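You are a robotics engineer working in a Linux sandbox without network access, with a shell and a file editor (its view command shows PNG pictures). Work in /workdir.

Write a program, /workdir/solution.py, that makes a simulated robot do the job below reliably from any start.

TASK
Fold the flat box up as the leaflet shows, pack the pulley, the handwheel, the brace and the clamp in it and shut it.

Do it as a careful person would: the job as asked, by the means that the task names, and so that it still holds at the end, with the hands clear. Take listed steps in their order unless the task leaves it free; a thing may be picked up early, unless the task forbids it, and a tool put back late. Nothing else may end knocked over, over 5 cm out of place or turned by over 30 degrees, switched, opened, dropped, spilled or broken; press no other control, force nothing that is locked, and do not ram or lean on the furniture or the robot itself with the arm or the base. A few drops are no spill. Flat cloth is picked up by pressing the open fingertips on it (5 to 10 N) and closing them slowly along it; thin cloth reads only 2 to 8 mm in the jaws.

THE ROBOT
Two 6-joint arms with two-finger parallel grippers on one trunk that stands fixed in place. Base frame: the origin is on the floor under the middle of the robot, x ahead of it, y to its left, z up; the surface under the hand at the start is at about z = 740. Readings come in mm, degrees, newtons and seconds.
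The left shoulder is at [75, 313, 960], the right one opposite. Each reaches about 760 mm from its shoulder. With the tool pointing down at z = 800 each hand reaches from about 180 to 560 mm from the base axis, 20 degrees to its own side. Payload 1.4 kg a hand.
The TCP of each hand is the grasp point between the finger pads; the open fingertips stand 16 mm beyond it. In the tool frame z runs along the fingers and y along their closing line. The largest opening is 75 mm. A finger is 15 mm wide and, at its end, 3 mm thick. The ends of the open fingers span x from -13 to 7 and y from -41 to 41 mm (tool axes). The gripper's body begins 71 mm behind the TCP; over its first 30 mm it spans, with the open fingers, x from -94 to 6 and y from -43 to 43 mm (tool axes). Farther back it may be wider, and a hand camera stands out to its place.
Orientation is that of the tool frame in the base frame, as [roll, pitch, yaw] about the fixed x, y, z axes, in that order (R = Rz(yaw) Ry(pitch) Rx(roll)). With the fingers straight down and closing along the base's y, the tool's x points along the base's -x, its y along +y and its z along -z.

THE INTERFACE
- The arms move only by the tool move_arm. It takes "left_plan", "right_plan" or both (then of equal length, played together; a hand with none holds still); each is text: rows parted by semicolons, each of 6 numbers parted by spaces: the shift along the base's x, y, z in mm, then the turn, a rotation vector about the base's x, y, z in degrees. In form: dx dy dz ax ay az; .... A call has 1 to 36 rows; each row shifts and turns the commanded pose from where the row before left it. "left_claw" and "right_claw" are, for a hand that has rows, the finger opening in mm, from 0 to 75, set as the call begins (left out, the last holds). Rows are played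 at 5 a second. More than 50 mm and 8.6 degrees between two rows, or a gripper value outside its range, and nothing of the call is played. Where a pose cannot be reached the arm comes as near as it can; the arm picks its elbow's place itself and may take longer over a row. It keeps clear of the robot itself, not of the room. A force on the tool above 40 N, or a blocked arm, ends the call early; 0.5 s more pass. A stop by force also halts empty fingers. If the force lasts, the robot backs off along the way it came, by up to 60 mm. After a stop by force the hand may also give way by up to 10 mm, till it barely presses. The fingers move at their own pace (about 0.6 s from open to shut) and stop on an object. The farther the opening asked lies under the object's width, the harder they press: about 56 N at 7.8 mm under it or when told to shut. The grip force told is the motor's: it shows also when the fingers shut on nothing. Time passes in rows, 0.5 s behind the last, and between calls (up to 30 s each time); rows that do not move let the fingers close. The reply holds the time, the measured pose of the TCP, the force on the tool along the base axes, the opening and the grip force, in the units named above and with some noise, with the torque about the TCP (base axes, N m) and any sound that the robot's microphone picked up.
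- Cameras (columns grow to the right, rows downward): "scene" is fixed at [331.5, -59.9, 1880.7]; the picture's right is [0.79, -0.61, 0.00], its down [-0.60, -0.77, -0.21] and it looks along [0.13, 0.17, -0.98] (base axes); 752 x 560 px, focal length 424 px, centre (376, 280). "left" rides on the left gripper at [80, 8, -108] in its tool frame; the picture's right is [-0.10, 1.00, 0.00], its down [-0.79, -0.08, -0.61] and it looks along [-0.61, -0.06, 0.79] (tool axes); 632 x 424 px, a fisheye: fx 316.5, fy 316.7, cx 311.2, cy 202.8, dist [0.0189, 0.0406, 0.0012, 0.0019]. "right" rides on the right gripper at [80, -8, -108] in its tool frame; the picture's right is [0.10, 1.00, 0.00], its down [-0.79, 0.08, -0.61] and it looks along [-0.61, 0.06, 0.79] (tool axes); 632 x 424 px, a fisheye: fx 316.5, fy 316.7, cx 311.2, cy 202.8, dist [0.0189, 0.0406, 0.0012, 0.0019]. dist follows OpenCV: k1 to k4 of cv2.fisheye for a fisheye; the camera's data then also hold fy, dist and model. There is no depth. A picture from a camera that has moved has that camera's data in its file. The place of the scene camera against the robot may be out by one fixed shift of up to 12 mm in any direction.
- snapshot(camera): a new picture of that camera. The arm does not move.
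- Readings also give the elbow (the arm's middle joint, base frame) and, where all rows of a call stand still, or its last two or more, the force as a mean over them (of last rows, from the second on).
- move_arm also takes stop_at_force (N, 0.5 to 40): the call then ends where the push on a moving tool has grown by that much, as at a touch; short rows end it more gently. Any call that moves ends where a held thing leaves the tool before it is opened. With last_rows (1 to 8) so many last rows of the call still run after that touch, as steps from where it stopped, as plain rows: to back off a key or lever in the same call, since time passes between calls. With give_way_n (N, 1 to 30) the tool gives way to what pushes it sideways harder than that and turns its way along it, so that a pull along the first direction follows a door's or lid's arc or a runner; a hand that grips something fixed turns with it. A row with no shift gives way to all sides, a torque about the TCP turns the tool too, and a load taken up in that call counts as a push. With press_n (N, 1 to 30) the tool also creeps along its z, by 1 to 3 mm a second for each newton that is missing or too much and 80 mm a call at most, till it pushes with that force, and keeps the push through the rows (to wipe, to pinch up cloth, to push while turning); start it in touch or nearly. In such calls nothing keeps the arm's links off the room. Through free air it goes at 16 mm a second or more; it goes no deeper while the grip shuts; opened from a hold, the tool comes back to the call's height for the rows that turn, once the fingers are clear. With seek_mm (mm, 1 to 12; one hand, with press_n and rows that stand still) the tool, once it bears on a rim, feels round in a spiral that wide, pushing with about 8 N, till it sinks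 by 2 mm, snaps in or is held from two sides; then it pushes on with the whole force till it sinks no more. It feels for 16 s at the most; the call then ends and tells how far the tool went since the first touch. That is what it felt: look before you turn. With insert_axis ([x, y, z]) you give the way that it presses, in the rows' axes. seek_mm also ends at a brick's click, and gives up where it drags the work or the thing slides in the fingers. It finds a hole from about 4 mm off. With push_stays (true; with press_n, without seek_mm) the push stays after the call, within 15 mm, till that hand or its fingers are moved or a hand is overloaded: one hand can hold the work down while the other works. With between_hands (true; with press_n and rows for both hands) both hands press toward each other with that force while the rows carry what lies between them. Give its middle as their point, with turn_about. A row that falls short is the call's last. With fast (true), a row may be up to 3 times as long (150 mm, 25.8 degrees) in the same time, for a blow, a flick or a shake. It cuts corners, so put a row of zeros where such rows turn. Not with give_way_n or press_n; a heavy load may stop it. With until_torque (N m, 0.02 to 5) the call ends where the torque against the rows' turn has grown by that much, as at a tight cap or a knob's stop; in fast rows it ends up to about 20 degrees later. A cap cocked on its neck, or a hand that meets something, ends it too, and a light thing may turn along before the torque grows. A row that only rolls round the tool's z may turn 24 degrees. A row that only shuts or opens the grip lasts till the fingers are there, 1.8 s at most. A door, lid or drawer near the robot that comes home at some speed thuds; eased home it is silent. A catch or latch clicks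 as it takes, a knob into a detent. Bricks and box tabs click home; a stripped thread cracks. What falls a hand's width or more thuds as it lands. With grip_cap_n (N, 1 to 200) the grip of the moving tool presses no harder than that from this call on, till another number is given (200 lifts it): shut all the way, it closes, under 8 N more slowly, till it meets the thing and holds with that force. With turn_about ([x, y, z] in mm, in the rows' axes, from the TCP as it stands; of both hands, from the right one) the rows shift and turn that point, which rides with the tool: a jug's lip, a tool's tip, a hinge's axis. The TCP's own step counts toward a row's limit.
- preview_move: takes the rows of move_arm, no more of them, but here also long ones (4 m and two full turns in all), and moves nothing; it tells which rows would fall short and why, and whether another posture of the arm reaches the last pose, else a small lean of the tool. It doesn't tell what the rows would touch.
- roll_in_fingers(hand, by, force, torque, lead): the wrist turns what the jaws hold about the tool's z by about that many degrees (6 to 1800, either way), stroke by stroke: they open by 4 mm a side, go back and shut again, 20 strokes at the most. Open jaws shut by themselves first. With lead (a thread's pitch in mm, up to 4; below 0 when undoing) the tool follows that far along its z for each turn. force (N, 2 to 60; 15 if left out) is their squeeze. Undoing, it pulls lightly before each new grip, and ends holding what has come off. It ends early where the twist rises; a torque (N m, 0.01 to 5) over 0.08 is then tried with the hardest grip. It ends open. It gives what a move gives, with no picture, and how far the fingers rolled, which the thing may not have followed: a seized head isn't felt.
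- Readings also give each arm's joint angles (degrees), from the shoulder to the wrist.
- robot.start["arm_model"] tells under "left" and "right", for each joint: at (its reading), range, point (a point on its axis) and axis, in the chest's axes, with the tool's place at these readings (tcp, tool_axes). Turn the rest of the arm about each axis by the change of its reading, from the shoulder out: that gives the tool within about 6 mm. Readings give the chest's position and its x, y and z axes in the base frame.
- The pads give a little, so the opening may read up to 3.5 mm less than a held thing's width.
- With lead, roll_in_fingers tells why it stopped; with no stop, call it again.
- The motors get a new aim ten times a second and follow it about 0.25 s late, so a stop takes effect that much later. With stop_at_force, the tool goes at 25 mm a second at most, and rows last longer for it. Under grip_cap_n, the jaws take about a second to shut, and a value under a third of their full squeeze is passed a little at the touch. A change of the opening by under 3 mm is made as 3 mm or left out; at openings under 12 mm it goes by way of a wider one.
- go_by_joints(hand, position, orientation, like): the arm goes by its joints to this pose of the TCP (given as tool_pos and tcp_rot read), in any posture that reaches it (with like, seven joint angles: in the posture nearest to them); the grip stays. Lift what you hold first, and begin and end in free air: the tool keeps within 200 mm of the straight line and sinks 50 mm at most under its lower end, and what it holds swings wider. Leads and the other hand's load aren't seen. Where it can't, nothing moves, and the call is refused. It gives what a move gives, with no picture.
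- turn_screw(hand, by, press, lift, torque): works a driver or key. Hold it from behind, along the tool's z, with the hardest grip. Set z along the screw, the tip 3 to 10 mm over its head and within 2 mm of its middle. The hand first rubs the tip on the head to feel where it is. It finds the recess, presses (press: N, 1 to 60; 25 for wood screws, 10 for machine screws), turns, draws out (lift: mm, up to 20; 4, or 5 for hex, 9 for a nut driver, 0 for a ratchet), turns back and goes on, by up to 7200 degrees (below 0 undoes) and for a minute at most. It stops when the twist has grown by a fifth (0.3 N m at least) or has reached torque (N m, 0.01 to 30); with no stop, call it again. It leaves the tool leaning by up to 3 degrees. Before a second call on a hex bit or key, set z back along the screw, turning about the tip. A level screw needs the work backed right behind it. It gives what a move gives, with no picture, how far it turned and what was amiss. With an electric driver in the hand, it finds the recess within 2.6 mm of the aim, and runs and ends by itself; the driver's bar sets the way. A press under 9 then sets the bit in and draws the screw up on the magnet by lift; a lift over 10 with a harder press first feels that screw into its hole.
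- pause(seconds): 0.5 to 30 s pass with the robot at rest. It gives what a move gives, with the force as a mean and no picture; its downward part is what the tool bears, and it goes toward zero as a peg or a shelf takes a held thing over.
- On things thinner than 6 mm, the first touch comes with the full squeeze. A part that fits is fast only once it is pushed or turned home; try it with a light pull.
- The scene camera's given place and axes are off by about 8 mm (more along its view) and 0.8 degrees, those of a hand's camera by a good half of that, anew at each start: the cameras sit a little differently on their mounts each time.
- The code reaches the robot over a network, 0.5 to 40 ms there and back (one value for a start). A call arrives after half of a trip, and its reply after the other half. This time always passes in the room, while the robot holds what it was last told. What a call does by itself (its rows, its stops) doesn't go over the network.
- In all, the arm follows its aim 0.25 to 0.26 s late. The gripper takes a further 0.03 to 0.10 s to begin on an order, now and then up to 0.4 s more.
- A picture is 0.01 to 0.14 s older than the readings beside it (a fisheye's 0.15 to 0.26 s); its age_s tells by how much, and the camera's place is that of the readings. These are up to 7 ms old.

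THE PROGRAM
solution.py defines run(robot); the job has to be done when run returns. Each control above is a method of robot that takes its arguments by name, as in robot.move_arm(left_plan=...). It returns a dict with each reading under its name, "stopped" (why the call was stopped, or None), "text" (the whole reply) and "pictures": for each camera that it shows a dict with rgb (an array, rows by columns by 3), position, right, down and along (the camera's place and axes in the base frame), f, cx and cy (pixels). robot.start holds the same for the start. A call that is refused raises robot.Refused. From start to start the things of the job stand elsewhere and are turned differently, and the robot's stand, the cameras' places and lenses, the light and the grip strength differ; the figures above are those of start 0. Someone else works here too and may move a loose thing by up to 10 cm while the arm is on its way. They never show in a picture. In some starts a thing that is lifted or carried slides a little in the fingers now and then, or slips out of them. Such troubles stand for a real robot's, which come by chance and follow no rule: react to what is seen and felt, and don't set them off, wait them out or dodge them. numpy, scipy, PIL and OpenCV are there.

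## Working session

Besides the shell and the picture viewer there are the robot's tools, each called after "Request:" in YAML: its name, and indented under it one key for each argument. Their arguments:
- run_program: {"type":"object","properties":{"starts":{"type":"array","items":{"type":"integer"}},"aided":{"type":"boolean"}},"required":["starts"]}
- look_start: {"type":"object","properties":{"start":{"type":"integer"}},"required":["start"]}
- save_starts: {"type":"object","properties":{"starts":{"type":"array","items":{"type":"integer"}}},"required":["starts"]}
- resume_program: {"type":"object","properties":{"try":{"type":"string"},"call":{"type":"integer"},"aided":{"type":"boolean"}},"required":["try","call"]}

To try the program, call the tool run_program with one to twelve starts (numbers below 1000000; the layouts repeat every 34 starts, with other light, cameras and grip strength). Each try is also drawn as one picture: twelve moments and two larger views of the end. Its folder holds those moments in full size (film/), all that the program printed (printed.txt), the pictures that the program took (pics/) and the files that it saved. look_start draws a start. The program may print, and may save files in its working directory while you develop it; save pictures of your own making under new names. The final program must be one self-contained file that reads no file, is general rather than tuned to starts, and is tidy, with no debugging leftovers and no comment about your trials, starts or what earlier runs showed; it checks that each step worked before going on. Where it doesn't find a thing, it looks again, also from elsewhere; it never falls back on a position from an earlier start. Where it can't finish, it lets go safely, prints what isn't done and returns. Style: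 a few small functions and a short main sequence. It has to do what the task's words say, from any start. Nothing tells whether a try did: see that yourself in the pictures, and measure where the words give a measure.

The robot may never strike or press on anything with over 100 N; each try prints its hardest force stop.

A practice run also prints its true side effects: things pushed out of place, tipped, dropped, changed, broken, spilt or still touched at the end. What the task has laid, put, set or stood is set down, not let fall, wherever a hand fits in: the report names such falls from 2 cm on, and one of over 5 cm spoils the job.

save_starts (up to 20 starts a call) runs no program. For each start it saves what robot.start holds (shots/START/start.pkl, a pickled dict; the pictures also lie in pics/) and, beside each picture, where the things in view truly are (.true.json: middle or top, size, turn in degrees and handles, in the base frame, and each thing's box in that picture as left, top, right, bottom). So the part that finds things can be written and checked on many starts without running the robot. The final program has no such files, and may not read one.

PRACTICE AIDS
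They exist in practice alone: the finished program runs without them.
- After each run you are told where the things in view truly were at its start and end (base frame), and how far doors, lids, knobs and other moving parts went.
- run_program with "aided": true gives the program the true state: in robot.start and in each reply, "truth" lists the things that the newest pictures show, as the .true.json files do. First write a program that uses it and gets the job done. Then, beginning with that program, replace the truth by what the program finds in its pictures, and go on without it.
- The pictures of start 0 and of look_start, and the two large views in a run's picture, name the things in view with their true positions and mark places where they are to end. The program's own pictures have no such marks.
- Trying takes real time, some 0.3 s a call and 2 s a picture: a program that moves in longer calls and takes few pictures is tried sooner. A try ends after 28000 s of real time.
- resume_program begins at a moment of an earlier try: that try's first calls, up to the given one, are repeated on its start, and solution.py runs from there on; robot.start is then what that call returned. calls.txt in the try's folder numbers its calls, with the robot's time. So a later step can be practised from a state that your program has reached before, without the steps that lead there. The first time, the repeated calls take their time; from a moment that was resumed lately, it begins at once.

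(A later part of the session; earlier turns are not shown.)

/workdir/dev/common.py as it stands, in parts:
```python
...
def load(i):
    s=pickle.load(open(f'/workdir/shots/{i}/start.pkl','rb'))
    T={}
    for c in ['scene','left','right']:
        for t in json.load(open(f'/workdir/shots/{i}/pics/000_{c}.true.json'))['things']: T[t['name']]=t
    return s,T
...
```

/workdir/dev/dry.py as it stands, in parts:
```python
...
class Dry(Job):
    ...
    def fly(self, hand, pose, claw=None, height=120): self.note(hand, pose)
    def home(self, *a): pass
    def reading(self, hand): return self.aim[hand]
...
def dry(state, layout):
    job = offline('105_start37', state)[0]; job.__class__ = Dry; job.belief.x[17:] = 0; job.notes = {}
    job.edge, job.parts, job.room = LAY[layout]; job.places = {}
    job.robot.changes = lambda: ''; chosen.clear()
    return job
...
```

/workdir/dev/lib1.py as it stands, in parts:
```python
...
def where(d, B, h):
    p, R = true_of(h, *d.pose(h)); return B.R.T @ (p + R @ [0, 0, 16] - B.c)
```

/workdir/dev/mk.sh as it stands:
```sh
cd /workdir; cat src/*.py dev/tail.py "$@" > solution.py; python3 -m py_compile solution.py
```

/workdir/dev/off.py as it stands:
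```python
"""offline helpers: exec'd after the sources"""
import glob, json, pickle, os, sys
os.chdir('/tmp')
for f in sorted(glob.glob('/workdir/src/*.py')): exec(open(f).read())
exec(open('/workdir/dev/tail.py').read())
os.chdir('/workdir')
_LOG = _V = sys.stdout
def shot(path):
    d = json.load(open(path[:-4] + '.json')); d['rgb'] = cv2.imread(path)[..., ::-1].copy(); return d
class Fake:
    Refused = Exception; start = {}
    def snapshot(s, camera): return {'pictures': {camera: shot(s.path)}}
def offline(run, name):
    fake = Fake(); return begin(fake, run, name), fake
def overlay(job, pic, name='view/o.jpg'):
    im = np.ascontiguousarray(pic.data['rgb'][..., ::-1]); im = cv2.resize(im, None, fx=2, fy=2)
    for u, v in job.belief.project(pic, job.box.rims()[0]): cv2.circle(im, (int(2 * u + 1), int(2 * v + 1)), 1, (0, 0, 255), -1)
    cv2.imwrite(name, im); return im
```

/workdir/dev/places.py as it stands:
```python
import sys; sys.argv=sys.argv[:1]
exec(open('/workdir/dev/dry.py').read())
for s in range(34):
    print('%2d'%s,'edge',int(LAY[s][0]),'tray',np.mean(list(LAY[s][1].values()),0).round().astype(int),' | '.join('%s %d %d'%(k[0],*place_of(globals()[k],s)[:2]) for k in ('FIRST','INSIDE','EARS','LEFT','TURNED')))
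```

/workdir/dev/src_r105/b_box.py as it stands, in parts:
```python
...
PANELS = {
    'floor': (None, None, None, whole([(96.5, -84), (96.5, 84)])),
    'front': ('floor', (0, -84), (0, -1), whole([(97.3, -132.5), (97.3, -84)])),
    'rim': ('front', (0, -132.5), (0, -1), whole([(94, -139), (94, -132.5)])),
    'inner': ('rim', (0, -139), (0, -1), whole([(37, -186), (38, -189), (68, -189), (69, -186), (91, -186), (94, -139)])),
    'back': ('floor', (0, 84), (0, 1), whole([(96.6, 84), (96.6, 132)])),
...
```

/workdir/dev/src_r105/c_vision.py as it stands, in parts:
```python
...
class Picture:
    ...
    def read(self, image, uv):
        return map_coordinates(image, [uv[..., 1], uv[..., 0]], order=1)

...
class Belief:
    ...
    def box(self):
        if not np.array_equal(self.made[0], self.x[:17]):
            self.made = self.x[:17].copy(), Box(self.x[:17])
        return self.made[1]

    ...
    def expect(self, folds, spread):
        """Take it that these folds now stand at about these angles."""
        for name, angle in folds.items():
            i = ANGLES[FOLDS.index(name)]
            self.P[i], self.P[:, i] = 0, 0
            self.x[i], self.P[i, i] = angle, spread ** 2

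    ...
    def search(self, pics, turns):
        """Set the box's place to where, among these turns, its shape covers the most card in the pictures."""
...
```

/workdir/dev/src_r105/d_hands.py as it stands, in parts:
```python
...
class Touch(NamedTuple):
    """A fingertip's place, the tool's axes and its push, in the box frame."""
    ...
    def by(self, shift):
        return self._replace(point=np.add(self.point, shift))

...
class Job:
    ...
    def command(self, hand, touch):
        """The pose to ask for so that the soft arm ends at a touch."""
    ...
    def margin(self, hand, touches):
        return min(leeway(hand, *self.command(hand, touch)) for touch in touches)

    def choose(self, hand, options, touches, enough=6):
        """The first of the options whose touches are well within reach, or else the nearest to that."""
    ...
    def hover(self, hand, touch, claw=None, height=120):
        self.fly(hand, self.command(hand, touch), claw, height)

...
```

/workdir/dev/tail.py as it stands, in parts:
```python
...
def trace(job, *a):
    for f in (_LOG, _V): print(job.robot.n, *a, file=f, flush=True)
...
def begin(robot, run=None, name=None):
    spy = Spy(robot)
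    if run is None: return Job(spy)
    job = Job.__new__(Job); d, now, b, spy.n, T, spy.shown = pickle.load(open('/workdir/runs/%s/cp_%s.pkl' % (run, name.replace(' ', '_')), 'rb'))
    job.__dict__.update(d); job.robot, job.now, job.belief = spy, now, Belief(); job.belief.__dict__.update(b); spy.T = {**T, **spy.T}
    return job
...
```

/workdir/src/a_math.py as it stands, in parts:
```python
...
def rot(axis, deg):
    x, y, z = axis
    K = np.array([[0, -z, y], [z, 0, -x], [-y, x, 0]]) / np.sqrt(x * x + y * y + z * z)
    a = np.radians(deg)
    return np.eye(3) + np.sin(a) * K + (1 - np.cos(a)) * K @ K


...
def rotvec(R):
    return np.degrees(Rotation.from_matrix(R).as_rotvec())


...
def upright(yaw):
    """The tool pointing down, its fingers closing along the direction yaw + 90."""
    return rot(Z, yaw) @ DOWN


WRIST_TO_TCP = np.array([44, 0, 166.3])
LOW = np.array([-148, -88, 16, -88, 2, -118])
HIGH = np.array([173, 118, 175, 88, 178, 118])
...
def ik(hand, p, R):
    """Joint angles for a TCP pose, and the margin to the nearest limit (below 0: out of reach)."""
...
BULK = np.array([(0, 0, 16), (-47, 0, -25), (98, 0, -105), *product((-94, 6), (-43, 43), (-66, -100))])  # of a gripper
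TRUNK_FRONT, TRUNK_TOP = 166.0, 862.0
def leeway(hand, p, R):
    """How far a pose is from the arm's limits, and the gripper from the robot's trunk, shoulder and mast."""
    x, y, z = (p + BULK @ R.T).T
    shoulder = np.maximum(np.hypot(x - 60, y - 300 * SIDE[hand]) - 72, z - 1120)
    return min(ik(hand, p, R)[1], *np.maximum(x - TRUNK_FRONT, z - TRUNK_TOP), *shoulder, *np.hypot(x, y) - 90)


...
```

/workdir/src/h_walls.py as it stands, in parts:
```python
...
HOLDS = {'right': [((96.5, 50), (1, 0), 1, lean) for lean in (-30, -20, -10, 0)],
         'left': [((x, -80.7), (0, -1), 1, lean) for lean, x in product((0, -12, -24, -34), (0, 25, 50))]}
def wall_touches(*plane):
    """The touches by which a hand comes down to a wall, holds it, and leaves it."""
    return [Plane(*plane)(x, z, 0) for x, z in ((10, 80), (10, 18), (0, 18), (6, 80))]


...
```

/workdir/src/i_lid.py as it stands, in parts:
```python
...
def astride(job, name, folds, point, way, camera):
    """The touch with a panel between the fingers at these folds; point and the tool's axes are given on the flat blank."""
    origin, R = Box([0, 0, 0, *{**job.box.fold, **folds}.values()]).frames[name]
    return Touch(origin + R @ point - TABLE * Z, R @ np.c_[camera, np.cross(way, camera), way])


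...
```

```bash
cd /workdir; cat runs/110_start0/log.txt | cut -c1-700 | head -20; python3 - <<'EOF'
import pickle,glob,re,collections
D=sum((pickle.load(open(f,'rb')) for f in glob.glob('runs/110_start*/body.pkl')),[])
c=collections.Counter(re.sub(r'[-\d.]+','#',d[3])[:150] for d in D)
for k,v in c.most_common(12): print(v,k)
EOF
```

```text
2 right hand would fall short: row 15, 16, 17, 18, 19, 20, 21, 22, 23, 24, 25, 26, 27, 28, 29, 30, 31, 32, 33, 34, 35, 36 (row 15: the arm would meet the robot's body; short by 7.0 mm and 0.0 degrees; no clear posture reaches the last pose from here)
2 right hand would fall short: row 17, 18, 19, 20, 21, 22, 23, 24, 25, 26, 27, 28, 29, 30, 31, 32, 33, 34, 35, 36 (row 17: the arm would meet the robot's body; short by 4.0 mm and 0.0 degrees; no clear posture reaches the last pose from here)
2 every row is in reach
2 right hand would fall short: row 7, 8, 9, 10, 11, 12, 13, 14, 15, 16, 17, 18, 19, 20, 21, 22, 23, 24, 25, 26, 27, 28, 29, 30, 31, 32, 33, 34, 35, 36 (row 7: the arm would meet the robot's body; short by 4.0 mm and 0.0 degrees; no clear posture reaches the last pose from here)
206 every row is in reach
28 right hand would fall short: row #, #, #, #, #, #, #, #, #, #, #, #, #, #, #, #, #, # (row #: the arm would meet the robot's body; short by # mm and #
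24 right hand would fall short: row #, #, #, #, #, #, #, #, #, #, #, #, #, #, #, #, #, #, #, #, #, # (row #: the arm would meet the robot's body; short b
21 right hand would fall short: row #, #, #, #, #, #, #, #, #, #, #, #, #, #, #, #, #, #, #, # (row #: the arm would meet the robot's body; short by # mm
21 right hand would fall short: row #, #, #, #, #, #, #, #, #, #, #, #, #, #, #, #, #, #, # (row #: the arm would meet the robot's body; short by # mm an
20 right hand would fall short: row #, #, #, #, #, #, #, #, #, #, #, #, #, #, #, #, #, #, #, #, #, #, #, #, # (row #: the arm would meet the robot's body
18 right hand would fall short: row #, #, #, #, #, #, #, #, #, #, #, #, #, #, #, #, #, #, #, #, #, #, #, #, #, # (row #: the arm would meet the robot's b
17 right hand would fall short: row #, #, #, #, #, #, #, #, #, #, #, #, #, #, # (row #: the arm would meet the robot's body; short by # mm and # degrees;
17 right hand would fall short: row #, #, #, #, #, #, #, #, #, #, #, #, #, #, #, #, #, #, #, #, #, #, # (row #: the arm would meet the robot's body; shor
17 right hand would fall short: row #, #, #, #, #, #, #, #, #, #, #, #, #, #, #, #, #, #, #, #, #, #, #, # (row #: the arm would meet the robot's body; s
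17 right hand would fall short: row #, #, #, #, #, #, #, #, #, #, #, #, #, #, #, # (row #: the arm would meet the robot's body; short by # mm and # degre
17 right hand would fall short: row #, #, #, #, #, #, #, #, #, #, #, #, #, #, #, #, #, #, #, #, # (row #: the arm would meet the robot's body; short by #
```

```bash
cd /workdir; cat > dev/body.py <<'EOF'
exec(open('/workdir/dev/off.py').read())
D=sum((pickle.load(open(f,'rb')) for f in glob.glob('runs/110_start*/body.pkl')),[])
B=[];FREE=[]
for p,R,d,t in D:
    m=re.search(r"\(row (\d+): ([^;]*);",t)
    if not m: FREE+= [(p+k*d,R) for k in (20,27,34)]; continue
    k=int(m[1])-2
    if k>0 and 'body' in m[2]: B.append((p+(k-0.5)*d,R)); FREE.append((p+(k-2)*d,R))
if __name__=='__main__' and len(sys.argv)>1:
    print(len(B),len(FREE))
    rows=[]
    for p,R in B:
        x,y,z=(p+BULK@R.T).T; w=p-R@WRIST_TO_TCP; q=ik('right',p,R)[0]
        tr=np.maximum(x-TRUNK_FRONT,z-TRUNK_TOP); sh=np.maximum(np.hypot(x-60,y+300)-72,z-1120); ma=np.hypot(x,y)-90
        rows.append([leeway('right',p,R),tr.min(),tr.argmin(),sh.min(),sh.argmin(),ma.min(),ma.argmin(),*w,*q])
    A=np.array(rows); print(np.percentile(A[:,0],[0,5,25,50,75,95,100]))
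    np.set_printoptions(precision=0,linewidth=200)
    for r in A[np.argsort(-A[:,0])][:150:4]: print(r.round().astype(int))
EOF
python3 dev/body.py 1
```

```text
459 1077
[-79.2 -28.7  -4.    6.5  16.2  26.9  34.5]
[  35   35    0   91    2   82    6  206  -53 1013   59   12  124   46   91  -21]
[  31   31    0   71    2   80    5  203 -111 1026   53   -1  134   45   88  -34]
[  30   30    1   60    2   60    6  172 -102 1024   61   -4  138   40   98  -28]
[  29   36    0   52    9  115    6  204 -175 1005   41   -8  146   43   91  -48]
[  28   28    9   81    2   85   10  203  -57 1000   59   10  129   33   96   -7]
[  27   27    0   32    7  185    2  233 -354 1021  -17  -11  144   53   86   41]
[  27   27    0  130    2   40    6  161  -66 1033   67   -6  142    2   84  -19]
[  26   26    0   88    2   76    9  216  -83 1021   54    1  135   23   73   -9]
[  26   26    1   79    7  337    2  202 -443 1024  -45   -9  142   46  104   76]
[  25   27    7   36    7  178    2  237 -344  975  -14   -2  150   40   78   50]
[  25   33    1   43    9  130    5  209 -215 1003   30  -13  150   42   81  -68]
[  24   33    0   29    8  211    2  203 -381 1010  -30  -16  151   45   89   51]
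[  24   24    2  133    8  118    2  196 -107  927   55   15  147    6  150   84]
[  23   36    0   30    8  212    2  202 -378 1010  -29  -18  152   42   91   52]
[  23   27    0   90    2   68   10  195  -16 1014   65   21  111   65  104   -1]
[ 23  23   5 172   9  58   5 213 -43 978  59  19 123  43  87 -83]
[  22   22    0  109    2   61   10  206  -50 1033   60    7  124   39   91   24]
[  22   22    0  137    2   51    2  212    6 1020   64   25  104   64  100   26]
[ 21  21   0 139   2  45   2 218 -50 999  58  11 130  20  80  29]
[  20   37    9   51   10  249    6  208 -342 1003  -16  -19  155   40   90  -87]
[  19   20    5   41   10  116    6  178 -185  992   44  -16  156   30  102  -48]
[  19   19    0   76    2   67   10  176 -108 1029   59   -7  139   37  102   38]
[  19   31    0   50    8   66    2  195 -220 1008   31  -23  156   31   87   67]
[ 19  19   0 128   2  48   2 216 -79 983  55   7 140   7  75  31]
[  18   19    1   34    5  147    6  166 -219 1009   37  -26  157   46   99  -87]
[  18   19    0  126    7   18    2  223 -109  993   50    7  134   40   92   76]
[  17   28    1   44    2   41    6  105 -143 1003   74  -22  158   22  120  -34]
[  17   17    9   26    2  181    6  195 -215  979   32  -12  157   31  116  -30]
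[  16   16    0   33    2  128    9  252 -144 1015   39    6  130   54   87   12]
[  16   16    2  134    7  115    2  261 -116  955   42   20  129   42  130   83]
[  16   16    0   79    6  331    6  191 -427  989  -44  -11  153   26   94 -100]
[  15   15    0   53    9  315   10  235 -384  996  -26   -5  146   42   94  -51]
[  15   35    0   62    3   99    2  214 -199 1016   33   -8  143   55  107  103]
[  15   18    0   15   10  287   10  168 -375 1045  -35  -35  152   49   79  -58]
[  14   14    0   74   10  335   10  251 -389 1019  -25   -5  140   47  110  -46]
[  14   27    9   19   10  167    6  183 -246  999   24  -28  161   33   98  -54]
[  14   14    6  103    2   92    6  163 -107  896   62   25  161  -50  121  -35]
[  13   32    1   13    8  212    2  147 -408 1027  -51  -29  154   46   73   32]
```

```bash
cd /workdir; cat > dev/body2.py <<'EOF'
import sys; sys.argv=sys.argv[:1]
exec(open('/workdir/dev/body.py').read())
from scipy.optimize import least_squares
PB=np.array([p for p,R in B]);RB=np.array([R for p,R in B]);PF=np.array([p for p,R in FREE]);RF=np.array([R for p,R in FREE])
def parts(v,P,Rs):
    pts=np.array([(0,v[5],16),(0,-v[5],16),(v[6],0,v[7]),(v[8],v[9],v[10]),(v[8],-v[9],v[10]),(v[11],v[12],v[13]),(v[11],-v[12],v[13]),(v[14],0,v[15]),(v[16],v[17],v[18]),(v[16],-v[17],v[18])])
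    W=P[:,None]+np.einsum('nij,kj->nki',Rs,pts); x,y,z=W[...,0],W[...,1],W[...,2]
    a,b=x-v[0],z-v[1]
    tr=np.where((a>0)&(b>0),np.hypot(a,b),np.maximum(a,b))
    sh=np.maximum(np.hypot(x-60,y+300)-v[2],z-v[3]); ma=np.hypot(x,y)-v[4]
    return np.stack([tr,sh,ma],1)
def f(v,P,Rs): return parts(v,P,Rs).reshape(len(P),-1).min(1)
v0=np.array([170,880,72,1120,90,33,98,-105,-94,43,-66,6,43,-100,-47,-25,-60,30,-170.])
r=least_squares(lambda v:np.r_[f(v,PB,RB),np.minimum(f(v,PF,RF),0),(v-v0)*0.05],v0,loss='soft_l1',f_scale=3)
print(r.x.round()); e=f(r.x,PB,RB); print(np.percentile(e,[0,5,25,50,75,95,100]), np.percentile(f(r.x,PF,RF),[0,1,5]))
import collections
print(collections.Counter(divmod(int(k),10) for k in parts(r.x,PB,RB).reshape(len(PB),-1).argmin(1)))
for i in np.argsort(-np.abs(e))[:14]:
    p,R=B[i]; print(e[i].round(), divmod(int(parts(r.x,PB,RB)[i].argmin()),10), p.round(), (p-R@WRIST_TO_TCP).round(), ik('right',p,R)[0].round())
EOF
python3 dev/body2.py
```

```text
[ 171.  859.   70. 1011.   13.   28.   92. -116.  -83.   49.  -35.   -1.   51.  -54.  -48.   16. -106.   45. -142.]
[-77.  -11.3  -2.3   1.3   5.8  15.2  41.8] [-70.8 -33.5  -6.4]
Counter({(0, 0): 92, (0, 1): 70, (1, 2): 56, (0, 2): 38, (0, 5): 34, (1, 5): 34, (0, 3): 31, (0, 6): 27, (1, 6): 21, (0, 7): 11, (0, 4): 9, (0, 8): 8, (1, 3): 5, (1, 8): 3, (2, 3): 3, (1, 0): 3, (1, 4): 3, (1, 1): 2, (0, 9): 2, (2, 9): 2, (1, 9): 2, (2, 2): 2, (2, 8): 1})
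-77.0 (0, 7) [ 122. -532.  780.] [ 109. -515.  951.] [-77.   6. 151.   7.  98.  46.]
-42.0 (0, 1) [ 147. -446.  823.] [ 167. -436.  994.] [-52. -15. 155.  27.  95. -12.]
42.0 (1, 6) [ 220. -358. 1003.] [  80. -437. 1065.] [-82. -25. 143.  74.  25.  -1.]
-40.0 (0, 5) [ 183. -524.  783.] [ 119. -457.  927.] [-69.   2. 168. -18.  63. -99.]
34.0 (0, 2) [135. -65. 904.] [  24.  -84. 1034.] [ 99.  -5. 136.  50. 146.  93.]
29.0 (1, 1) [  79. -411.  924.] [  24. -454. 1081.] [-103.  -23.  138.   69.   78.   12.]
-29.0 (0, 6) [ 183. -431.  788.] [ 174. -468.  955.] [-56.   3. 151.  20.  78.  -6.]
27.0 (1, 0) [ 134. -220.  918.] [ 120. -143. 1072.] [ 69. -19. 138.  70. 103.  -5.]
27.0 (0, 2) [ 226. -124.  878.] [ 163. -226. 1002.] [ 36. -44. 172.  -3.  82.  34.]
-24.0 (1, 2) [ 214. -276.  811.] [ 209. -269.  983.] [ 12. -19. 161.  23.  90. -12.]
24.0 (0, 0) [123. -83. 898.] [  23.  -81. 1038.] [100.  -3. 134.  56. 140.  85.]
23.0 (0, 4) [ 165. -127.  940.] [ 34. -31. 997.] [ 95.  23. 118.  85. 126. -42.]
22.0 (0, 8) [ 283. -102.  860.] [ 132. -114.  941.] [ 69.   5. 165. -37. 129. -70.]
22.0 (0, 3) [280. -21. 834.] [153. -11. 950.] [ 72.  19. 135.  -1. 125. -52.]
```

```bash
cd /workdir; cat > dev/d2.py <<'EOF'
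import sys; sys.argv=sys.argv[:1]
exec(open('/workdir/dev/dry.py').read())
from multiprocessing import Pool
job=dry('raise lid',18)
job.command=lambda hand,t:(job.box(*t.point)-job.box.R@t.R@[0,t.finger,16], job.box.R@t.R)
def why(hand,t):
    p,R=job.command(hand,t); q,mi=ik(hand,p,R); w=p-R@WRIST_TO_TCP
    c={'b':leeway(hand,p,R)+1e-3,'w':(np.hypot(w[0]-60,w[1]+300)-155)/2,'m':(np.hypot(w[0],w[1])-150)/2,'f':mi+1e-4}
    for i in range(6): c['q%d'%(i+1)]=min(q[i]-LOW[i],HIGH[i]-q[i])
    k=min(c,key=c.get); return round(c[k]),k
def wing(name):
    end = np.sign(PANELS[name][1][0])
    def swing(tilt, rise, start):
        def at(angle, back=0):
            folds = {name: angle, 'back': job.box.fold['back'] + start + (rise-start) * min(angle / 93, 1)}
            return astride(job, name, folds, [119.5 * end, 253 + back, 0], -R @ Y, -end * R @ X)
        R = rot(Z, -end * tilt)
        return at
    f=lambda *o: [swing(*o)(0, 52), swing(*o)(93,35), *map(swing(*o), np.linspace(0, 155, 5))]
    return max((min(why('right',t) for t in f(*o)),o[:2]) for o in product((30, 20, 45, 10, 0), (0, 20, 40),(0,)))
def hold(planes):
    return max(round(job.margin('left',wall_touches(*pl))) for pl in planes)
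def cell(a):
    job.belief.x[:3]=a; n=wing('near wing'); f=wing('far wing')
    return '%3d n%3d%-2s f%3d%-2s'%(hold(HOLDS['left']),*n[0],*f[0])
xs=(380,410,440,470,500)
if __name__=='__main__':
  with Pool() as P:
    for y in (-100,-160,-220):
      for yaw in range(110,221,10):
        print(y,yaw,' | '.join(P.map(cell,[(x,y,yaw) for x in xs])))
EOF
nproc; time python3 dev/d2.py
```

```text
2
-100 110  66 n-53b  f 13q4 |  61 n-28m  f 26q4 |  54 n-17m  f 26w  |  34 n -4m  f 36q4 |   8 n  4m  f 36q3
-100 120  71 n-27b  f 19w  |  69 n-11b  f 20q4 |  64 n -3m  f 29q4 |  55 n  7m  f 33q4 |  36 n 18m  f 35q3
-100 130  72 n -6m  f 29q4 |  72 n -2w  f 28q4 |  70 n -2w  f 26q4 |  65 n  3m  f 28q6 |  54 n 13m  f 27q6
-100 140  74 n -8b  f 19q6 |  74 n -7w  f 17q6 |  74 n -8w  f 16q6 |  71 n -6w  f 15q6 |  64 n  3b  f 14q6
-100 150  71 n-31b  f 12q6 |  72 n-22w  f 11q6 |  72 n-24w  f  9q4 |  73 n-21w  f  3q6 |  69 n-15w  f  2q6
-100 160  68 n-50w  f  0q6 |  71 n-56w  f -2q6 |  72 n-44w  f -8q6 |  72 n-33q6 f -9q6 |  69 n-23w  f-10q4
-100 170  67 n-43q6 f -5q4 |  69 n-49q6 f-18q4 |  69 n-47w  f-19q6 |  69 n-37q6 f-34f  |  67 n-38q4 f-61f 
-100 180  62 n-29q6 f-18q4 |  63 n-33q6 f-32f  |  63 n-37q6 f-59f  |  63 n-39q6 f-87f  |  61 n-42q6 f-115f 
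-100 190  52 n-19q6 f-51f  |  56 n-23q6 f-79f  |  55 n-27q6 f-107f  |  54 n-29q6 f-135f  |  53 n-29q6 f-164f 
-100 200  43 n-24q6 f-93f  |  47 n-26q6 f-122f  |  46 n-29q4 f-151f  |  45 n-33q4 f-179f  |  43 n-34q6 f-208f 
-100 210  34 n-37q6 f-131f  |  34 n-43q4 f-160f  |  35 n-42q4 f-189f  |  34 n-45q6 f-218f  |  31 n-46f  f-247f 
-100 220  32 n-43q6 f-165f  |  29 n-44q6 f-193f  |  25 n-44q6 f-223f  |  22 n-51q6 f-252f  |  18 n-54q6 f-281f 
-160 110  61 n-23b  f  5q4 |  50 n-11b  f 20q4 |  29 n -3m  f 20q4 |   5 n  7m  f 27w  | -20 n 19m  f 35q3
-160 120  68 n-13w  f 20q4 |  62 n  0m  f 28q4 |  51 n  0w  f 28q4 |  32 n  3w  f 26q4 |   7 n 12m  f 31q6
-160 130  73 n-22b  f 20q4 |  69 n -9b  f 19q6 |  61 n -5w  f 18q6 |  51 n -4w  f 18q6 |  31 n  3b  f 17q6
-160 140  73 n-48b  f 13q6 |  72 n-33b  f 12q6 |  68 n-20w  f 11q6 |  59 n-19w  f  9q4 |  49 n-14w  f  5q6
-160 150  71 n-56w  f  3q4 |  72 n-50w  f -1q6 |  69 n-53q6 f -1q6 |  64 n-43q6 f -7q6 |  55 n-29w  f -7q6
-160 160  68 n-33b  f  0q6 |  69 n-42q6 f -5q4 |  67 n-51q6 f-18q6 |  65 n-49w  f-18q6 |  58 n-34w  f-29f 
-160 170  61 n-19q6 f -9q6 |  62 n-28q6 f-18q4 |  62 n-34q6 f-31f  |  61 n-39q6 f-57f  |  57 n-43q6 f-82f 
-160 180  55 n-13w  f-26f  |  55 n-19q6 f-52f  |  55 n-24q6 f-78f  |  53 n-27q6 f-105f  |  51 n-30q6 f-132f 
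-160 190  46 n-23q6 f-67f  |  45 n-24q6 f-94f  |  44 n-25q6 f-121f  |  43 n-31q6 f-149f  |  41 n-31q6 f-177f 
-160 200  35 n-37q6 f-104f  |  34 n-38q6 f-132f  |  33 n-43q6 f-160f  |  30 n-42q6 f-188f  |  22 n-42q6 f-217f 
-160 210  24 n-41q6 f-136f  |  22 n-43q6 f-165f  |  20 n-44q6 f-194f  |  10 n-46q6 f-222f  |  -5 n-53q6 f-251f 
-160 220  23 n-38q6 f-164f  |  19 n-39q6 f-193f  |  11 n-43q6 f-222f  |  -6 n-45q6 f-251f  | -25 n-52f  f-280f 
-220 110  37 n-23b  f 15b  |  16 n -5b  f 28b  |  -6 n  2w  f 28q4 | -29 n  5w  f 28q4 | -53 n 16m  f 28w 
-220 120  54 n-24b  f 20q4 |  40 n-15w  f 19q6 |  18 n -2w  f 20q6 |  -4 n  0w  f 20q6 | -27 n  5w  f 20q6
-220 130  62 n-56b  f 12q6 |  53 n-38b  f 13q6 |  38 n-25b  f 13q6 |  17 n-17b  f 12q4 |  -5 n-11w  f  8q6
-220 140  66 n-50w  f  6q4 |  59 n-49b  f  1q4 |  50 n-50w  f  0q6 |  33 n-42w  f  0q6 |  12 n-32q6 f -4q6
-220 150  66 n-48b  f  1q6 |  62 n-35q6 f  0q4 |  54 n-48q6 f-10q4 |  42 n-56q6 f-16q6 |  22 n-44q6 f-16q6
-220 160  59 n-14q6 f -9q6 |  60 n-22q6 f-10q6 |  54 n-32q6 f-17q4 |  44 n-38q6 f-35f  |  26 n-44q6 f-59f 
-220 170  53 n-20q6 f-22q4 |  53 n-13q6 f-35f  |  51 n-22q6 f-59f  |  40 n-26q6 f-84f  |  23 n-31q6 f-108f 
-220 180  43 n-25q6 f-52f  |  43 n-23q4 f-77f  |  41 n-23q6 f-102f  |  27 n-23q6 f-128f  |  12 n-27q6 f-154f 
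-220 190  32 n-40q6 f-87f  |  30 n-38q6 f-114f  |  21 n-36q6 f-140f  |   8 n-40q6 f-167f  |  -6 n-39q6 f-195f 
-220 200  15 n-40q6 f-119f  |   5 n-41q6 f-146f  |  -5 n-44q6 f-174f  | -17 n-46q6 f-202f  | -29 n-48q6 f-230f 
-220 210  -2 n-37q6 f-146f  | -15 n-39q6 f-174f  | -28 n-39q6 f-203f  | -41 n-44q6 f-231f  | -56 n-48q6 f-260f 
-220 220   4 n-33q6 f-168f  | -14 n-34q6 f-197f  | -32 n-37q6 f-226f  | -51 n-41q6 f-255f  | -70 n-46q6 f-284f 
real	0m20.481s
user	0m36.589s
sys	0m0.107s
```

```bash
cd /workdir; cat > dev/p2.py <<'EOF'
def rows_of(p0, R0, poses):
    out = []
    for p, R in poses:
        out.append(' '.join('%.3f' % v for v in np.r_[p - p0, rotvec(R @ R0.T)])); p0, R0 = p, R
    return '; '.join(out)
def run(robot):
    job = begin(robot); job.home('left'); data = {}
    job.belief.expect({'back': 41, 'lid': 10}, 1)
    def at(tilt, rise, angle, back):
        R = rot(Z, -tilt); folds = {'near wing': angle, 'back': 41 + rise * min(angle / 93, 1)}
        t = astride(job, 'near wing', folds, [119.5, 253 + back, 0], -R @ Y, -R @ X); R = job.box.R @ t.R
        return job.box(*t.point) - 16 * R[:, 2], R
    for claw, cases in ((44, ((0, 0, 52), (0, 0, 0))), (2, ((0, 30, 0), (0, 60, 0), (20, 30, 0), (20, 60, 0)))):
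        job.fly('right', (np.array([330, -200, 980.0]), upright(30)), claw)
        p0, R0 = job.reading('right')
        for y, yaw, tilt, case in product((-80, -150, -220), range(105, 140, 6), (10, 20, 30, 45), cases):
            job.belief.x[:3] = 540, y, yaw
            p, R = at(tilt, *case); poses = [(p - 5 * k * X, R) for k in range(35)]
            t = robot.preview_move(right_plan=rows_of(p0, R0, [(np.array([330, -150, 950.0]), R)] + poses))['text']
            m = re.search(r"\(row (\d+): ([^;]*);", t)
            data[y, yaw, tilt, case] = (p, R, 540 - 5 * (int(m[1]) - 2), m[2]) if m else (p, R, 365, '')
    pickle.dump(data, open('wing.pkl', 'wb'))
EOF
sh dev/mk.sh dev/p2.py; python3 dev/places.py | sed -n '2p;9p;10p;19p;23p;7p'
```

```text
 1 edge 248 tray [439  56] F 345 -228 | I 420 -248 | E 365 -268 | L 360 -144 | T 443 -180
 6 edge 308 tray [472 164] F 368 -200 | I 480 -200 | E 400 -220 | L 400 -80 | T 456 -88
 8 edge 200 tray [477  47] F 345 -224 | I 410 -252 | E 365 -260 | L 360 -140 | T 443 -180
 9 edge 236 tray [470  40] F 345 -260 | I 410 -256 | E 365 -304 | L 360 -156 | T 442 -184
18 edge 252 tray [401  12] F 345 -288 | I 424 -292 | E 365 -324 | L 360 -192 | T 437 -216
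22 edge 200 tray [318  85] F 345 -204 | I 410 -204 | E 365 -248 | L 360 -112 | T 456 -92
```

Request:
run_program:
  starts: [0]
  aided: true

```text
start 0: the program ran to its end; ended at 10 s after 435 calls; force stops 0; side effects: none; picture: runs/111_start0/film.png
truly, at the start (base frame, mm): flat box middle [519.0, -166.0, 741.0], turned 138.0 degrees; pulley middle [596.0, 177.0, 753.0], turned 166.0 degrees; flat box inside top [518.0, -167.0, 743.0], turned 138.0 degrees; handwheel middle [520.0, 195.0, 753.0], turned 176.0 degrees; brace middle [578.0, 101.0, 753.0], turned 158.0 degrees; clamp middle [502.0, 119.0, 753.0], turned -169.0 degrees; flat box right back ear middle [357.0, -164.0, 741.0], turned to 0.0 degrees (shut 90.0, open 0.0); flat box right side middle [430.0, -84.0, 741.0], turned to 0.0 degrees (shut 90.0, open 0.0); flat box right lid wing middle [293.0, -250.0, 741.0], turned to 0.0 degrees (shut 90.0, open 0.0); flat box back wall middle [446.0, -246.0, 741.0], turned to -0.0 degrees (shut 90.0, open 0.0); flat box lid middle [377.0, -322.0, 741.0], turned to 0.0 degrees (shut 90.0, open 0.0); flat box right front ear middle [504.0, -3.0, 741.0], turned to -0.0 degrees (shut 90.0, open 0.0); flat box lid flap middle [310.0, -395.0, 741.0], turned to 0.0 degrees (shut 90.0, open 0.0); flat box front wall middle [592.0, -86.0, 741.0], turned to -0.0 degrees (shut 90.0, open 0.0); flat box left back ear middle [535.0, -327.0, 741.0], turned to 0.0 degrees (shut 90.0, open 0.0); flat box wall top middle [611.0, -66.0, 741.0], turned to 0.0 degrees (shut 90.0, open 0.0)
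truly, at the end (base frame, mm): flat box middle [519.0, -166.0, 741.0], turned 138.0 degrees; pulley middle [596.0, 177.0, 753.0], turned 166.0 degrees; flat box inside top [518.0, -167.0, 743.0], turned 138.0 degrees; handwheel middle [520.0, 195.0, 753.0], turned 176.0 degrees; brace middle [578.0, 101.0, 753.0], turned 158.0 degrees; clamp middle [502.0, 119.0, 753.0], turned -169.0 degrees; flat box right back ear middle [357.0, -164.0, 741.0], turned to 0.0 degrees (shut 90.0, open 0.0); flat box right lid wing middle [293.0, -250.0, 741.0], turned to 0.0 degrees (shut 90.0, open 0.0); flat box back wall middle [446.0, -246.0, 741.0], turned to -0.0 degrees (shut 90.0, open 0.0); flat box lid middle [377.0, -322.0, 741.0], turned to 0.0 degrees (shut 90.0, open 0.0); flat box right side middle [430.0, -84.0, 741.0], turned to 0.0 degrees (shut 90.0, open 0.0); flat box lid flap middle [310.0, -395.0, 741.0], turned to 0.0 degrees (shut 90.0, open 0.0); flat box left lid wing middle [456.0, -399.0, 741.0], turned to 0.0 degrees (shut 90.0, open 0.0); flat box left back ear middle [535.0, -327.0, 741.0], turned to 0.0 degrees (shut 90.0, open 0.0); flat box right front ear middle [504.0, -3.0, 741.0], turned to -0.0 degrees (shut 90.0, open 0.0); flat box left side middle [608.0, -247.0, 741.0], turned to 0.0 degrees (shut 90.0, open 0.0)
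truly, parts that move: flat box right back ear turns from 90 (shut) to 0 (open) degrees: 0 at the start, 0 to 0 on the way, 0 at the end; flat box right side turns from 90 (shut) to 0 (open) degrees: 0 at the start, 0 to 0 on the way, 0 at the end; flat box right lid wing turns from 90 (shut) to 0 (open) degrees: 0 at the start, 0 to 0 on the way, 0 at the end; flat box back wall turns from 90 (shut) to 0 (open) degrees: -0 at the start, -0 to -0 on the way, -0 at the end; flat box lid turns from 90 (shut) to 0 (open) degrees: 0 at the start, 0 to 0 on the way, 0 at the end; flat box right front ear turns from 90 (shut) to 0 (open) degrees: -0 at the start, -0 to -0 on the way, -0 at the end; flat box lid flap turns from 90 (shut) to 0 (open) degrees: 0 at the start, 0 to 0 on the way, 0 at the end; flat box front wall turns from 90 (shut) to 0 (open) degrees: -0 at the start, -0 to -0 on the way, -0 at the end
```

```bash
cd /workdir; python3 - <<'EOF'
import pickle
D=pickle.load(open('runs/111_start0/wing.pkl','rb'))
cases=((0,0,52),(0,0,0),(0,30,0),(0,60,0),(20,30,0),(20,60,0))
def s(v): return '%3d%s'%(v[2],'b' if 'body' in v[3] else 'j' if v[3] else ' ')
for y in (-80,-150,-220):
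  for yaw in range(105,140,6):
    print(y,yaw,' | '.join(' '.join(s(D[y,yaw,t,c]) for c in cases) for t in (10,20,30,45)))
print({v[3] for v in D.values()})
EOF
```

```text
-80 105 400b 410b 365  365  365  365  | 375b 415b 365  365  365  365  | 370b 460b 365  365  365  540j | 540j 495j 540j 540j 540j 545j
-80 111 405b 415b 365  365  365  365  | 410b 420b 365  365  365  365  | 385b 475b 365  365  365  365  | 455j 470b 365  365  540j 545j
-80 117 405b 420b 365  365  365  365  | 415b 425b 365  365  365  365  | 420b 490b 365  365  365  365  | 390b 485b 365  365  365  545j
-80 123 405b 420b 365  365  365  365  | 415b 435b 365  365  365  365  | 425b 500b 365  365  365  365  | 420b 495b 365  365  365  540j
-80 129 365  420b 365  365  365  365  | 400b 430b 365  365  365  365  | 420b 500b 365  365  365  365  | 430b 500b 365  365  365  540j
-80 135 365  415b 365  385b 365  365  | 365  425b 365  365  365  365  | 365  505b 365  365  365  365  | 420b 500b 365  365  365  365 
-150 105 390b 410b 365  365  365  365  | 400b 415b 365  365  365  365  | 385b 460b 365  365  365  365  | 425j 455b 365  365  365  545j
-150 111 405b 415b 365  365  365  365  | 400b 425b 365  365  365  365  | 410b 475b 365  365  365  365  | 385b 470b 365  365  365  545j
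-150 117 390b 420b 385b 405b 365  365  | 410b 430b 365  365  365  365  | 410b 490b 365  365  365  365  | 415b 485b 365  365  365  545j
-150 123 400b 420b 400b 420b 365  365  | 405b 435b 390b 400b 365  365  | 405b 495b 365  365  365  365  | 420b 495b 365  365  365  365 
-150 129 410b 420b 395b 415b 365  365  | 410b 430b 395b 405b 365  365  | 420b 500b 395b 390b 365  365  | 430b 500b 365  365  365  365 
-150 135 460b 455b 375b 395b 365  365  | 435b 425b 385b 390b 365  365  | 425b 505b 395b 385b 365  365  | 445b 500b 395b 365  365  365 
-220 105 415b 410b 410b 420b 365  365  | 395b 415b 365  365  365  365  | 395b 460b 365  365  365  365  | 380b 455b 365  365  365  545j
-220 111 420b 415b 425b 440b 385b 365  | 425b 425b 415b 420b 375b 365  | 420b 475b 370b 365  365  365  | 400b 470b 365  365  365  545j
-220 117 425b 420b 420b 435b 385b 375b | 435b 430b 420b 425b 385b 365  | 440b 490b 415b 410b 375b 365  | 450b 485b 365  365  365  545j
-220 123 460b 455b 395b 420b 375b 365  | 450b 430b 410b 415b 380b 365  | 440b 500b 420b 410b 380b 365  | 465b 495b 415b 385b 365  365 
-220 129 490b 490b 415b 390b 385b 365  | 495b 490b 395b 385b 370b 365  | 485b 505b 405b 390b 375b 365  | 460b 500b 415b 385b 375b 365 
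-220 135 540j 540j 430b 400b 400b 365  | 540j 515b 420b 390b 390b 365  | 520b 530j 400b 375b 380b 365  | 520b 525j 410b 370b 380b 365 
{'', 'joint 3 at its end (1 is at the shoulder)', 'joint 4 at its end (1 is at the shoulder)', 'joint 6 at its end (1 is at the shoulder)', "the arm would meet the robot's body"}
```

```bash
cd /workdir; for d in runs/10[4-9]_start*; do a=$(grep "choose bend_on_lid" $d/moves.txt | head -2 | cut -d' ' -f5- | tr '\n' ' '); b=$(grep "== fold wing near" $d/log.txt | sed -E "s/.*\[(.*)\].*'back': ([0-9]+), 'lid': ([0-9]+), 'flap': (-?[0-9]+).*'near wing': ([0-9]+), 'far wing': ([0-9]+).*/\1 back \2 lid \3 flap \4 nw \5 fw \6/"); [ -n "$a" ] && echo ${d#runs/} $a $b $(grep -c "bend STOP" $d/log.txt); done
```

```text
104_start0 [30, 0] 11 [20, 0] 14 337 == fold wing near wing t=940 [450. -74. 131.] {'front': 89, 'rim': 86, 'inner': 93, 'back': 39, 'lid': 12, 'near side': 89, 'far side': 89, 'near wing': 91, 'far wing': 91, 'near front ear': 90, 'far front ear': 90, 'near back ear': 90, 'far back ear': 91} 2
104_start1 [30, 0] 12 [10, 20] 8 325 == fold wing near wing t=937 [ 448. -176. 118.4] {'front': 89, 'rim': 88, 'inner': 91, 'back': 38, 'lid': 12, 'near side': 90, 'far side': 89, 'near wing': 91, 'far wing': 91, 'near front ear': 90, 'far front ear': 90, 'near back ear': 91, 'far back ear': 90} 2
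104_start13 [30, 0] 12 [20, 0] 10 344 == fold wing near wing t=971 [467. -76. 130.] {'front': 89, 'rim': 86, 'inner': 94, 'back': 39, 'lid': 12, 'near side': 89, 'far side': 89, 'near wing': 91, 'far wing': 91, 'near front ear': 90, 'far front ear': 90, 'near back ear': 91, 'far back ear': 90} 2
104_start17 [30, 0] 14 [20, 0] 15 286 == fold wing near wing t=805 [467.1 -76. 130.8] {'front': 89, 'rim': 87, 'inner': 92, 'back': 40, 'lid': 11, 'near side': 90, 'far side': 89, 'near wing': 91, 'far wing': 91, 'near front ear': 90, 'far front ear': 90, 'near back ear': 90, 'far back ear': 91} 0
104_start22 [30, 0] 15 [20, 0] 9 462 == fold wing near wing t=1320 [472.1 -85.3 128.5] {'front': 89, 'rim': 86, 'inner': 93, 'back': 39, 'lid': 12, 'near side': 89, 'far side': 89, 'near wing': 92, 'far wing': 92, 'near front ear': 90, 'far front ear': 90, 'near back ear': 91, 'far back ear': 91} 2
104_start24 [30, 0] 14 [20, 0] 11 324 == fold wing near wing t=936 [460.7 -73.3 130.3] {'front': 89, 'rim': 87, 'inner': 92, 'back': 40, 'lid': 11, 'near side': 89, 'far side': 89, 'near wing': 90, 'far wing': 92, 'near front ear': 90, 'far front ear': 90, 'near back ear': 90, 'far back ear': 91} 0
104_start5 [30, 0] 9 [20, 0] 15 331 == fold wing near wing t=921 [445.9 -78.3 131.1] {'front': 89, 'rim': 86, 'inner': 93, 'back': 41, 'lid': 13, 'near side': 89, 'far side': 89, 'near wing': 91, 'far wing': 91, 'near front ear': 90, 'far front ear': 90, 'near back ear': 90, 'far back ear': 91} 0
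104_start8 [30, 0] 10 [10, 20] 14 325 == fold wing near wing t=923 [ 453.4 -178.2 117.6] {'front': 89, 'rim': 87, 'inner': 92, 'back': 39, 'lid': 13, 'near side': 89, 'far side': 89, 'near wing': 90, 'far wing': 91, 'near front ear': 90, 'far front ear': 90, 'near back ear': 91, 'far back ear': 90} 2
105_start37 [30, 0] 9 [20, 0] 16 315 == fold wing near wing t=877 [449.1 -80. 131.6] {'front': 89, 'rim': 85, 'inner': 94, 'back': 41, 'lid': 12, 'near side': 89, 'far side': 89, 'near wing': 91, 'far wing': 91, 'near front ear': 90, 'far front ear': 90, 'near back ear': 90, 'far back ear': 91} 0
105_start44 [30, 0] 12 [20, 0] 18 310 == fold wing near wing t=869 [ 463.6 -109.8 126.5] {'front': 89, 'rim': 88, 'inner': 91, 'back': 41, 'lid': 12, 'near side': 89, 'far side': 89, 'near wing': 91, 'far wing': 91, 'near front ear': 90, 'far front ear': 90, 'near back ear': 91, 'far back ear': 91} 0
105_start48 [30, 0] 11 [20, 0] 16 311 == fold wing near wing t=883 [ 461. -106. 129.1] {'front': 89, 'rim': 86, 'inner': 93, 'back': 40, 'lid': 12, 'near side': 89, 'far side': 89, 'near wing': 91, 'far wing': 91, 'near front ear': 90, 'far front ear': 90, 'near back ear': 90, 'far back ear': 90} 2
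105_start56 [30, 0] 13 [20, 0] 13 331 == fold wing near wing t=942 [464.8 -95.6 130.4] {'front': 89, 'rim': 88, 'inner': 91, 'back': 39, 'lid': 12, 'near side': 90, 'far side': 89, 'near wing': 91, 'far wing': 91, 'near front ear': 90, 'far front ear': 90, 'near back ear': 91, 'far back ear': 90} 2
105_start67 [30, 0] 18 [10, 0] 6 348 == fold wing near wing t=976 [442.9 -52.6 134.9] {'front': 89, 'rim': 84, 'inner': 95, 'back': 36, 'lid': 11, 'near side': 89, 'far side': 89, 'near wing': 91, 'far wing': 91, 'near front ear': 90, 'far front ear': 90, 'near back ear': 90, 'far back ear': 91} 2
109_start112 [30, 0] 10 [20, 0] 19 309 == fold wing near wing t=841 [ 459. -128. 124.8] {'front': 89, 'rim': 86, 'inner': 94, 'back': 40, 'lid': 13, 'near side': 89, 'far side': 89, 'near wing': 91, 'far wing': 91, 'near front ear': 90, 'far front ear': 90, 'near back ear': 90, 'far back ear': 90} 0
109_start123 [30, 0] 13 [20, 0] 14 316 == fold wing near wing t=880 [466. -77. 130.] {'front': 89, 'rim': 86, 'inner': 93, 'back': 39, 'lid': 12, 'near side': 89, 'far side': 89, 'near wing': 91, 'far wing': 91, 'near front ear': 90, 'far front ear': 90, 'near back ear': 91, 'far back ear': 90} 0
109_start60 [30, 0] 10 [10, 0] 13 329 == fold wing near wing t=914 [461. -87. 130.] {'front': 89, 'rim': 86, 'inner': 93, 'back': 38, 'lid': 11, 'near side': 89, 'far side': 89, 'near wing': 91, 'far wing': 91, 'near front ear': 90, 'far front ear': 90, 'near back ear': 90, 'far back ear': 91} 2
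109_start69 [30, 0] 10 [10, 20] 8 316 == fold wing near wing t=886 [ 440.7 -186.9 118.2] {'front': 89, 'rim': 87, 'inner': 92, 'back': 40, 'lid': 12, 'near side': 90, 'far side': 89, 'near wing': 90, 'far wing': 92, 'near front ear': 90, 'far front ear': 90, 'near back ear': 91, 'far back ear': 91} 0
109_start74 [30, 0] 9 [20, 0] 10 319 == fold wing near wing t=884 [454. -86. 129.] {'front': 89, 'rim': 86, 'inner': 93, 'back': 40, 'lid': 12, 'near side': 89, 'far side': 89, 'near wing': 91, 'far wing': 91, 'near front ear': 90, 'far front ear': 90, 'near back ear': 90, 'far back ear': 91} 2
109_start76 [30, 0] 9 [10, 20] 3 357 == fold wing near wing t=979 [ 443.9 -191.8 117.7] {'front': 89, 'rim': 87, 'inner': 92, 'back': 40, 'lid': 13, 'near side': 89, 'far side': 89, 'near wing': 91, 'far wing': 91, 'near front ear': 90, 'far front ear': 90, 'near back ear': 91, 'far back ear': 91} 2
109_start77 [30, 0] 9 [10, 20] -1 322 == fold wing near wing t=896 [ 442.9 -184.7 119.1] {'front': 89, 'rim': 87, 'inner': 92, 'back': 39, 'lid': 13, 'near side': 89, 'far side': 89, 'near wing': 91, 'far wing': 91, 'near front ear': 90, 'far front ear': 90, 'near back ear': 91, 'far back ear': 91} 2
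109_start86 [30, 0] 11 [0, 20] -12 3
109_start92 [30, 0] 14 [20, 0] 18 321 == fold wing near wing t=891 [469. -73. 131.] {'front': 89, 'rim': 85, 'inner': 94, 'back': 41, 'lid': 11, 'near side': 89, 'far side': 89, 'near wing': 91, 'far wing': 91, 'near front ear': 90, 'far front ear': 90, 'near back ear': 91, 'far back ear': 91} 0
```

```bash
cd /workdir; cat > dev/body3.py <<'EOF'
import sys; sys.argv=sys.argv[:1]
exec(open('/workdir/dev/body.py').read())
from scipy.optimize import least_squares
import collections
B=[(p,R,60) for p,R in B if p[1]>-370]; FREE=[(p,R,60) for p,R in FREE if p[1]>-370]
for (y,yaw,tilt,case),(p,R,x,why) in pickle.load(open('runs/111_start0/wing.pkl','rb')).items():
    w=44 if case[1]==0 else 2
    if 'body' in why: B.append((p-(540-x-2.5)*X,R,w))
    if x<530: FREE+=[(p-(540-x-k)*X,R,w) for k in (10,35) if 540-x-k>0]
def arr(L): return [np.array(v) for v in zip(*L)]
AB,AF=arr(B),arr(FREE)
S0=np.array([(0,0,8,12),(90,0,-105,25),(-70,25,-75,35),(-10,25,-75,30),(-44,0,-166,45),(-30,0,-30,15.)])
def parts(v,P,Rs,w):
    S=v[5:].reshape(-1,4); S=np.r_[S,S*[1,-1,1,1]]; n=len(S0)
    pts=np.tile(S[:,:3],(len(P),1,1))
    for k in (0,5): pts[:,k,1]+=w/2; pts[:,n+k,1]-=w/2
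    W=P[:,None]+np.einsum('nij,nkj->nki',Rs,pts); x,y,z=W[...,0],W[...,1],W[...,2]
    def box(a,b): return np.where((a>0)&(b>0),np.hypot(a,b),np.maximum(a,b))
    return np.stack([box(x-v[0],z-v[1]),box(np.hypot(x-60,y+300)-v[2],z-v[3]),np.hypot(x,y)-v[4]],1)-S[:,3]
def f(v,*A): return parts(v,*A).reshape(len(A[0]),-1).min(1)
v0=np.r_[160,857,55,1010,30,S0.ravel()]
best=None
rng=np.random.default_rng(0)
for k in range(4):
    r=least_squares(lambda v:np.r_[f(v,*AB),np.minimum(f(v,*AF),0),(v-v0)*0.05],v0+(k>0)*rng.normal(size=len(v0))*10,loss='soft_l1',f_scale=2,max_nfev=40)
    if best is None or r.cost<best.cost: best=r
r=best
print(r.x[:5].round(), r.x[5:].reshape(-1,4).round()); e=f(r.x,*AB); print(np.percentile(e,[0,5,25,50,75,95,100]), np.percentile(f(r.x,*AF),[0,1,5]))
print(collections.Counter((int(k)//12,int(k)%6) for k in parts(r.x,*AB).reshape(len(e),-1).argmin(1)))
for i in np.argsort(-np.abs(e))[:10]:
    p,R,w=B[i]; print(e[i].round(), divmod(int(parts(r.x,*AB)[i].argmin()),12), p.round(), (p-R@WRIST_TO_TCP).round(), ik('right',p,R)[0].round())
EOF
time python3 dev/body3.py
```

```text
[ 153.  853.   49. 1004.   -4.] [[  -1.   -2.    7.   18.]
 [  96.   -0. -113.   15.]
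 [ -77.   32.  -63.   31.]
 [  -5.   45.  -54.   24.]
 [ -56.    6. -162.   32.]
 [ -16.   -3.  -24.   28.]]
[-19.2  -7.8  -2.1   0.4   3.8  14.2  43.7] [-20.9  -6.6  -0.3]
Counter({(0, 0): 112, (1, 1): 112, (0, 2): 77, (0, 3): 71, (1, 3): 65, (0, 5): 63, (0, 1): 33, (2, 4): 18, (1, 4): 13, (1, 2): 6, (0, 4): 3, (2, 2): 3, (2, 3): 3, (2, 1): 2})
44.0 (1, 9) [ 220. -358. 1003.] [  80. -437. 1065.] [-82. -25. 143.  74.  25.  -1.]
30.0 (0, 0) [ 140. -108.  920.] [  19. -101. 1041.] [102. -11. 140.  47. 130. -19.]
30.0 (0, 0) [ 149. -105.  919.] [  21.  -71. 1029.] [100.  -0. 133.  54. 133. -14.]
28.0 (2, 3) [115. -21. 919.] [   3.   51. 1029.] [ 99.  29.  97.  76. 129.   9.]
27.0 (1, 7) [ 138. -133.  919.] [   8. -113. 1029.] [106.  -9. 141.  54. 133. -14.]
26.0 (0, 2) [ 135. -158.  918.] [  29.  -61. 1013.] [ 97.  11. 127.  74. 127.  14.]
26.0 (0, 2) [ 157. -131.  918.] [  21.  -85. 1013.] [100.   2. 136.  57. 136. -12.]
26.0 (0, 2) [ 143. -144.  918.] [  19.  -71. 1013.] [100.   8. 130.  67. 132.   4.]
25.0 (1, 7) [ 141. -121.  920.] [  23.  -89. 1041.] [100.  -6. 135.  55. 130.  -6.]
24.0 (1, 7) [ 134. -220.  918.] [ 120. -143. 1072.] [ 69. -19. 138.  70. 103.  -5.]
real	0m12.762s
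user	0m22.184s
sys	0m1.166s
```

```bash
cd /workdir; cat > dev/p3.py <<'EOF'
def rows_of(p0, R0, poses):
    out = []
    for p, R in poses:
        out.append(' '.join('%.3f' % v for v in np.r_[p - p0, rotvec(R @ R0.T)])); p0, R0 = p, R
    return '; '.join(out)
def run(robot):
    job = begin(robot); job.home('left'); job.home('right'); up = 60 * Z
    for place, name, (px, py, width) in product([(365, -220, 180), (365, -324, 180)], ('far front ear', 'near front ear', 'far back ear', 'near back ear'), ((60, -165, 50), (68, -173, 34))):
        job.belief.x[:3] = place
        side, point, (_, half), _ = PANELS[name]; end = np.sign(point[0])
        if half > 0 and px > 60: continue
        def swing(lean, early, stand, heading):
            T = rot(-end * Y, max(84, stand) - 88)
            def at(angle, back=0):
                reach = [0.1 * end * back, 0, 29 + back] + 42 * half * rot(Z, end * half * angle) @ Y
                return Touch([96.5 * end, 81 * half, 1.5] + T @ reach, T @ rot(Z, end * half * max(angle, early)) @ rot(end * X, lean) @ upright(heading))
            return at
        options = sorted(product((0, 10, -10, 20, -20), (0, 15, 30), (80, 90), (90, -90)), key=lambda o: abs(o[0]) / 20 + o[1] / 30 + o[2] / 15)
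        f = lambda *o: [swing(*o)(0, 52), swing(*o)(85, 56), *map(swing(*o), range(0, 153, 19))]
        option = job.choose('right', options, f, 4)
        x, y = (-px * end, py) if half < 0 else (0, -100)
        R = rot(X, 43) @ upright(90); job.home('right')
        job.hover('left', Touch((x, y, 3.5), R).by(up), width, 160)
        job.hover('right', swing(*option)(0, 52).by(up), 2, 160)
        p0, R0 = job.reading('right'); out = []
        for lean in (0, 10, -10):
            at = swing(lean, *option[1:]); way = np.array([x - 96.5 * end, y - 81 * half, 0]); way /= np.linalg.norm(way)
            for shift in range(-10, 61, 5):
                t = robot.preview_move(right_plan=rows_of(p0, R0, [job.command('right', at(a).by(up + shift * way)) for a in np.linspace(0, 150, 25)]))['text']
                if 'other arm' in t: break
            out.append((lean, shift, round(job.margin('right', f(lean, *option[1:])))))
        trace(job, place, name, px, option, out)
EOF
sh dev/mk.sh dev/p3.py
```

```text
(no output)
```

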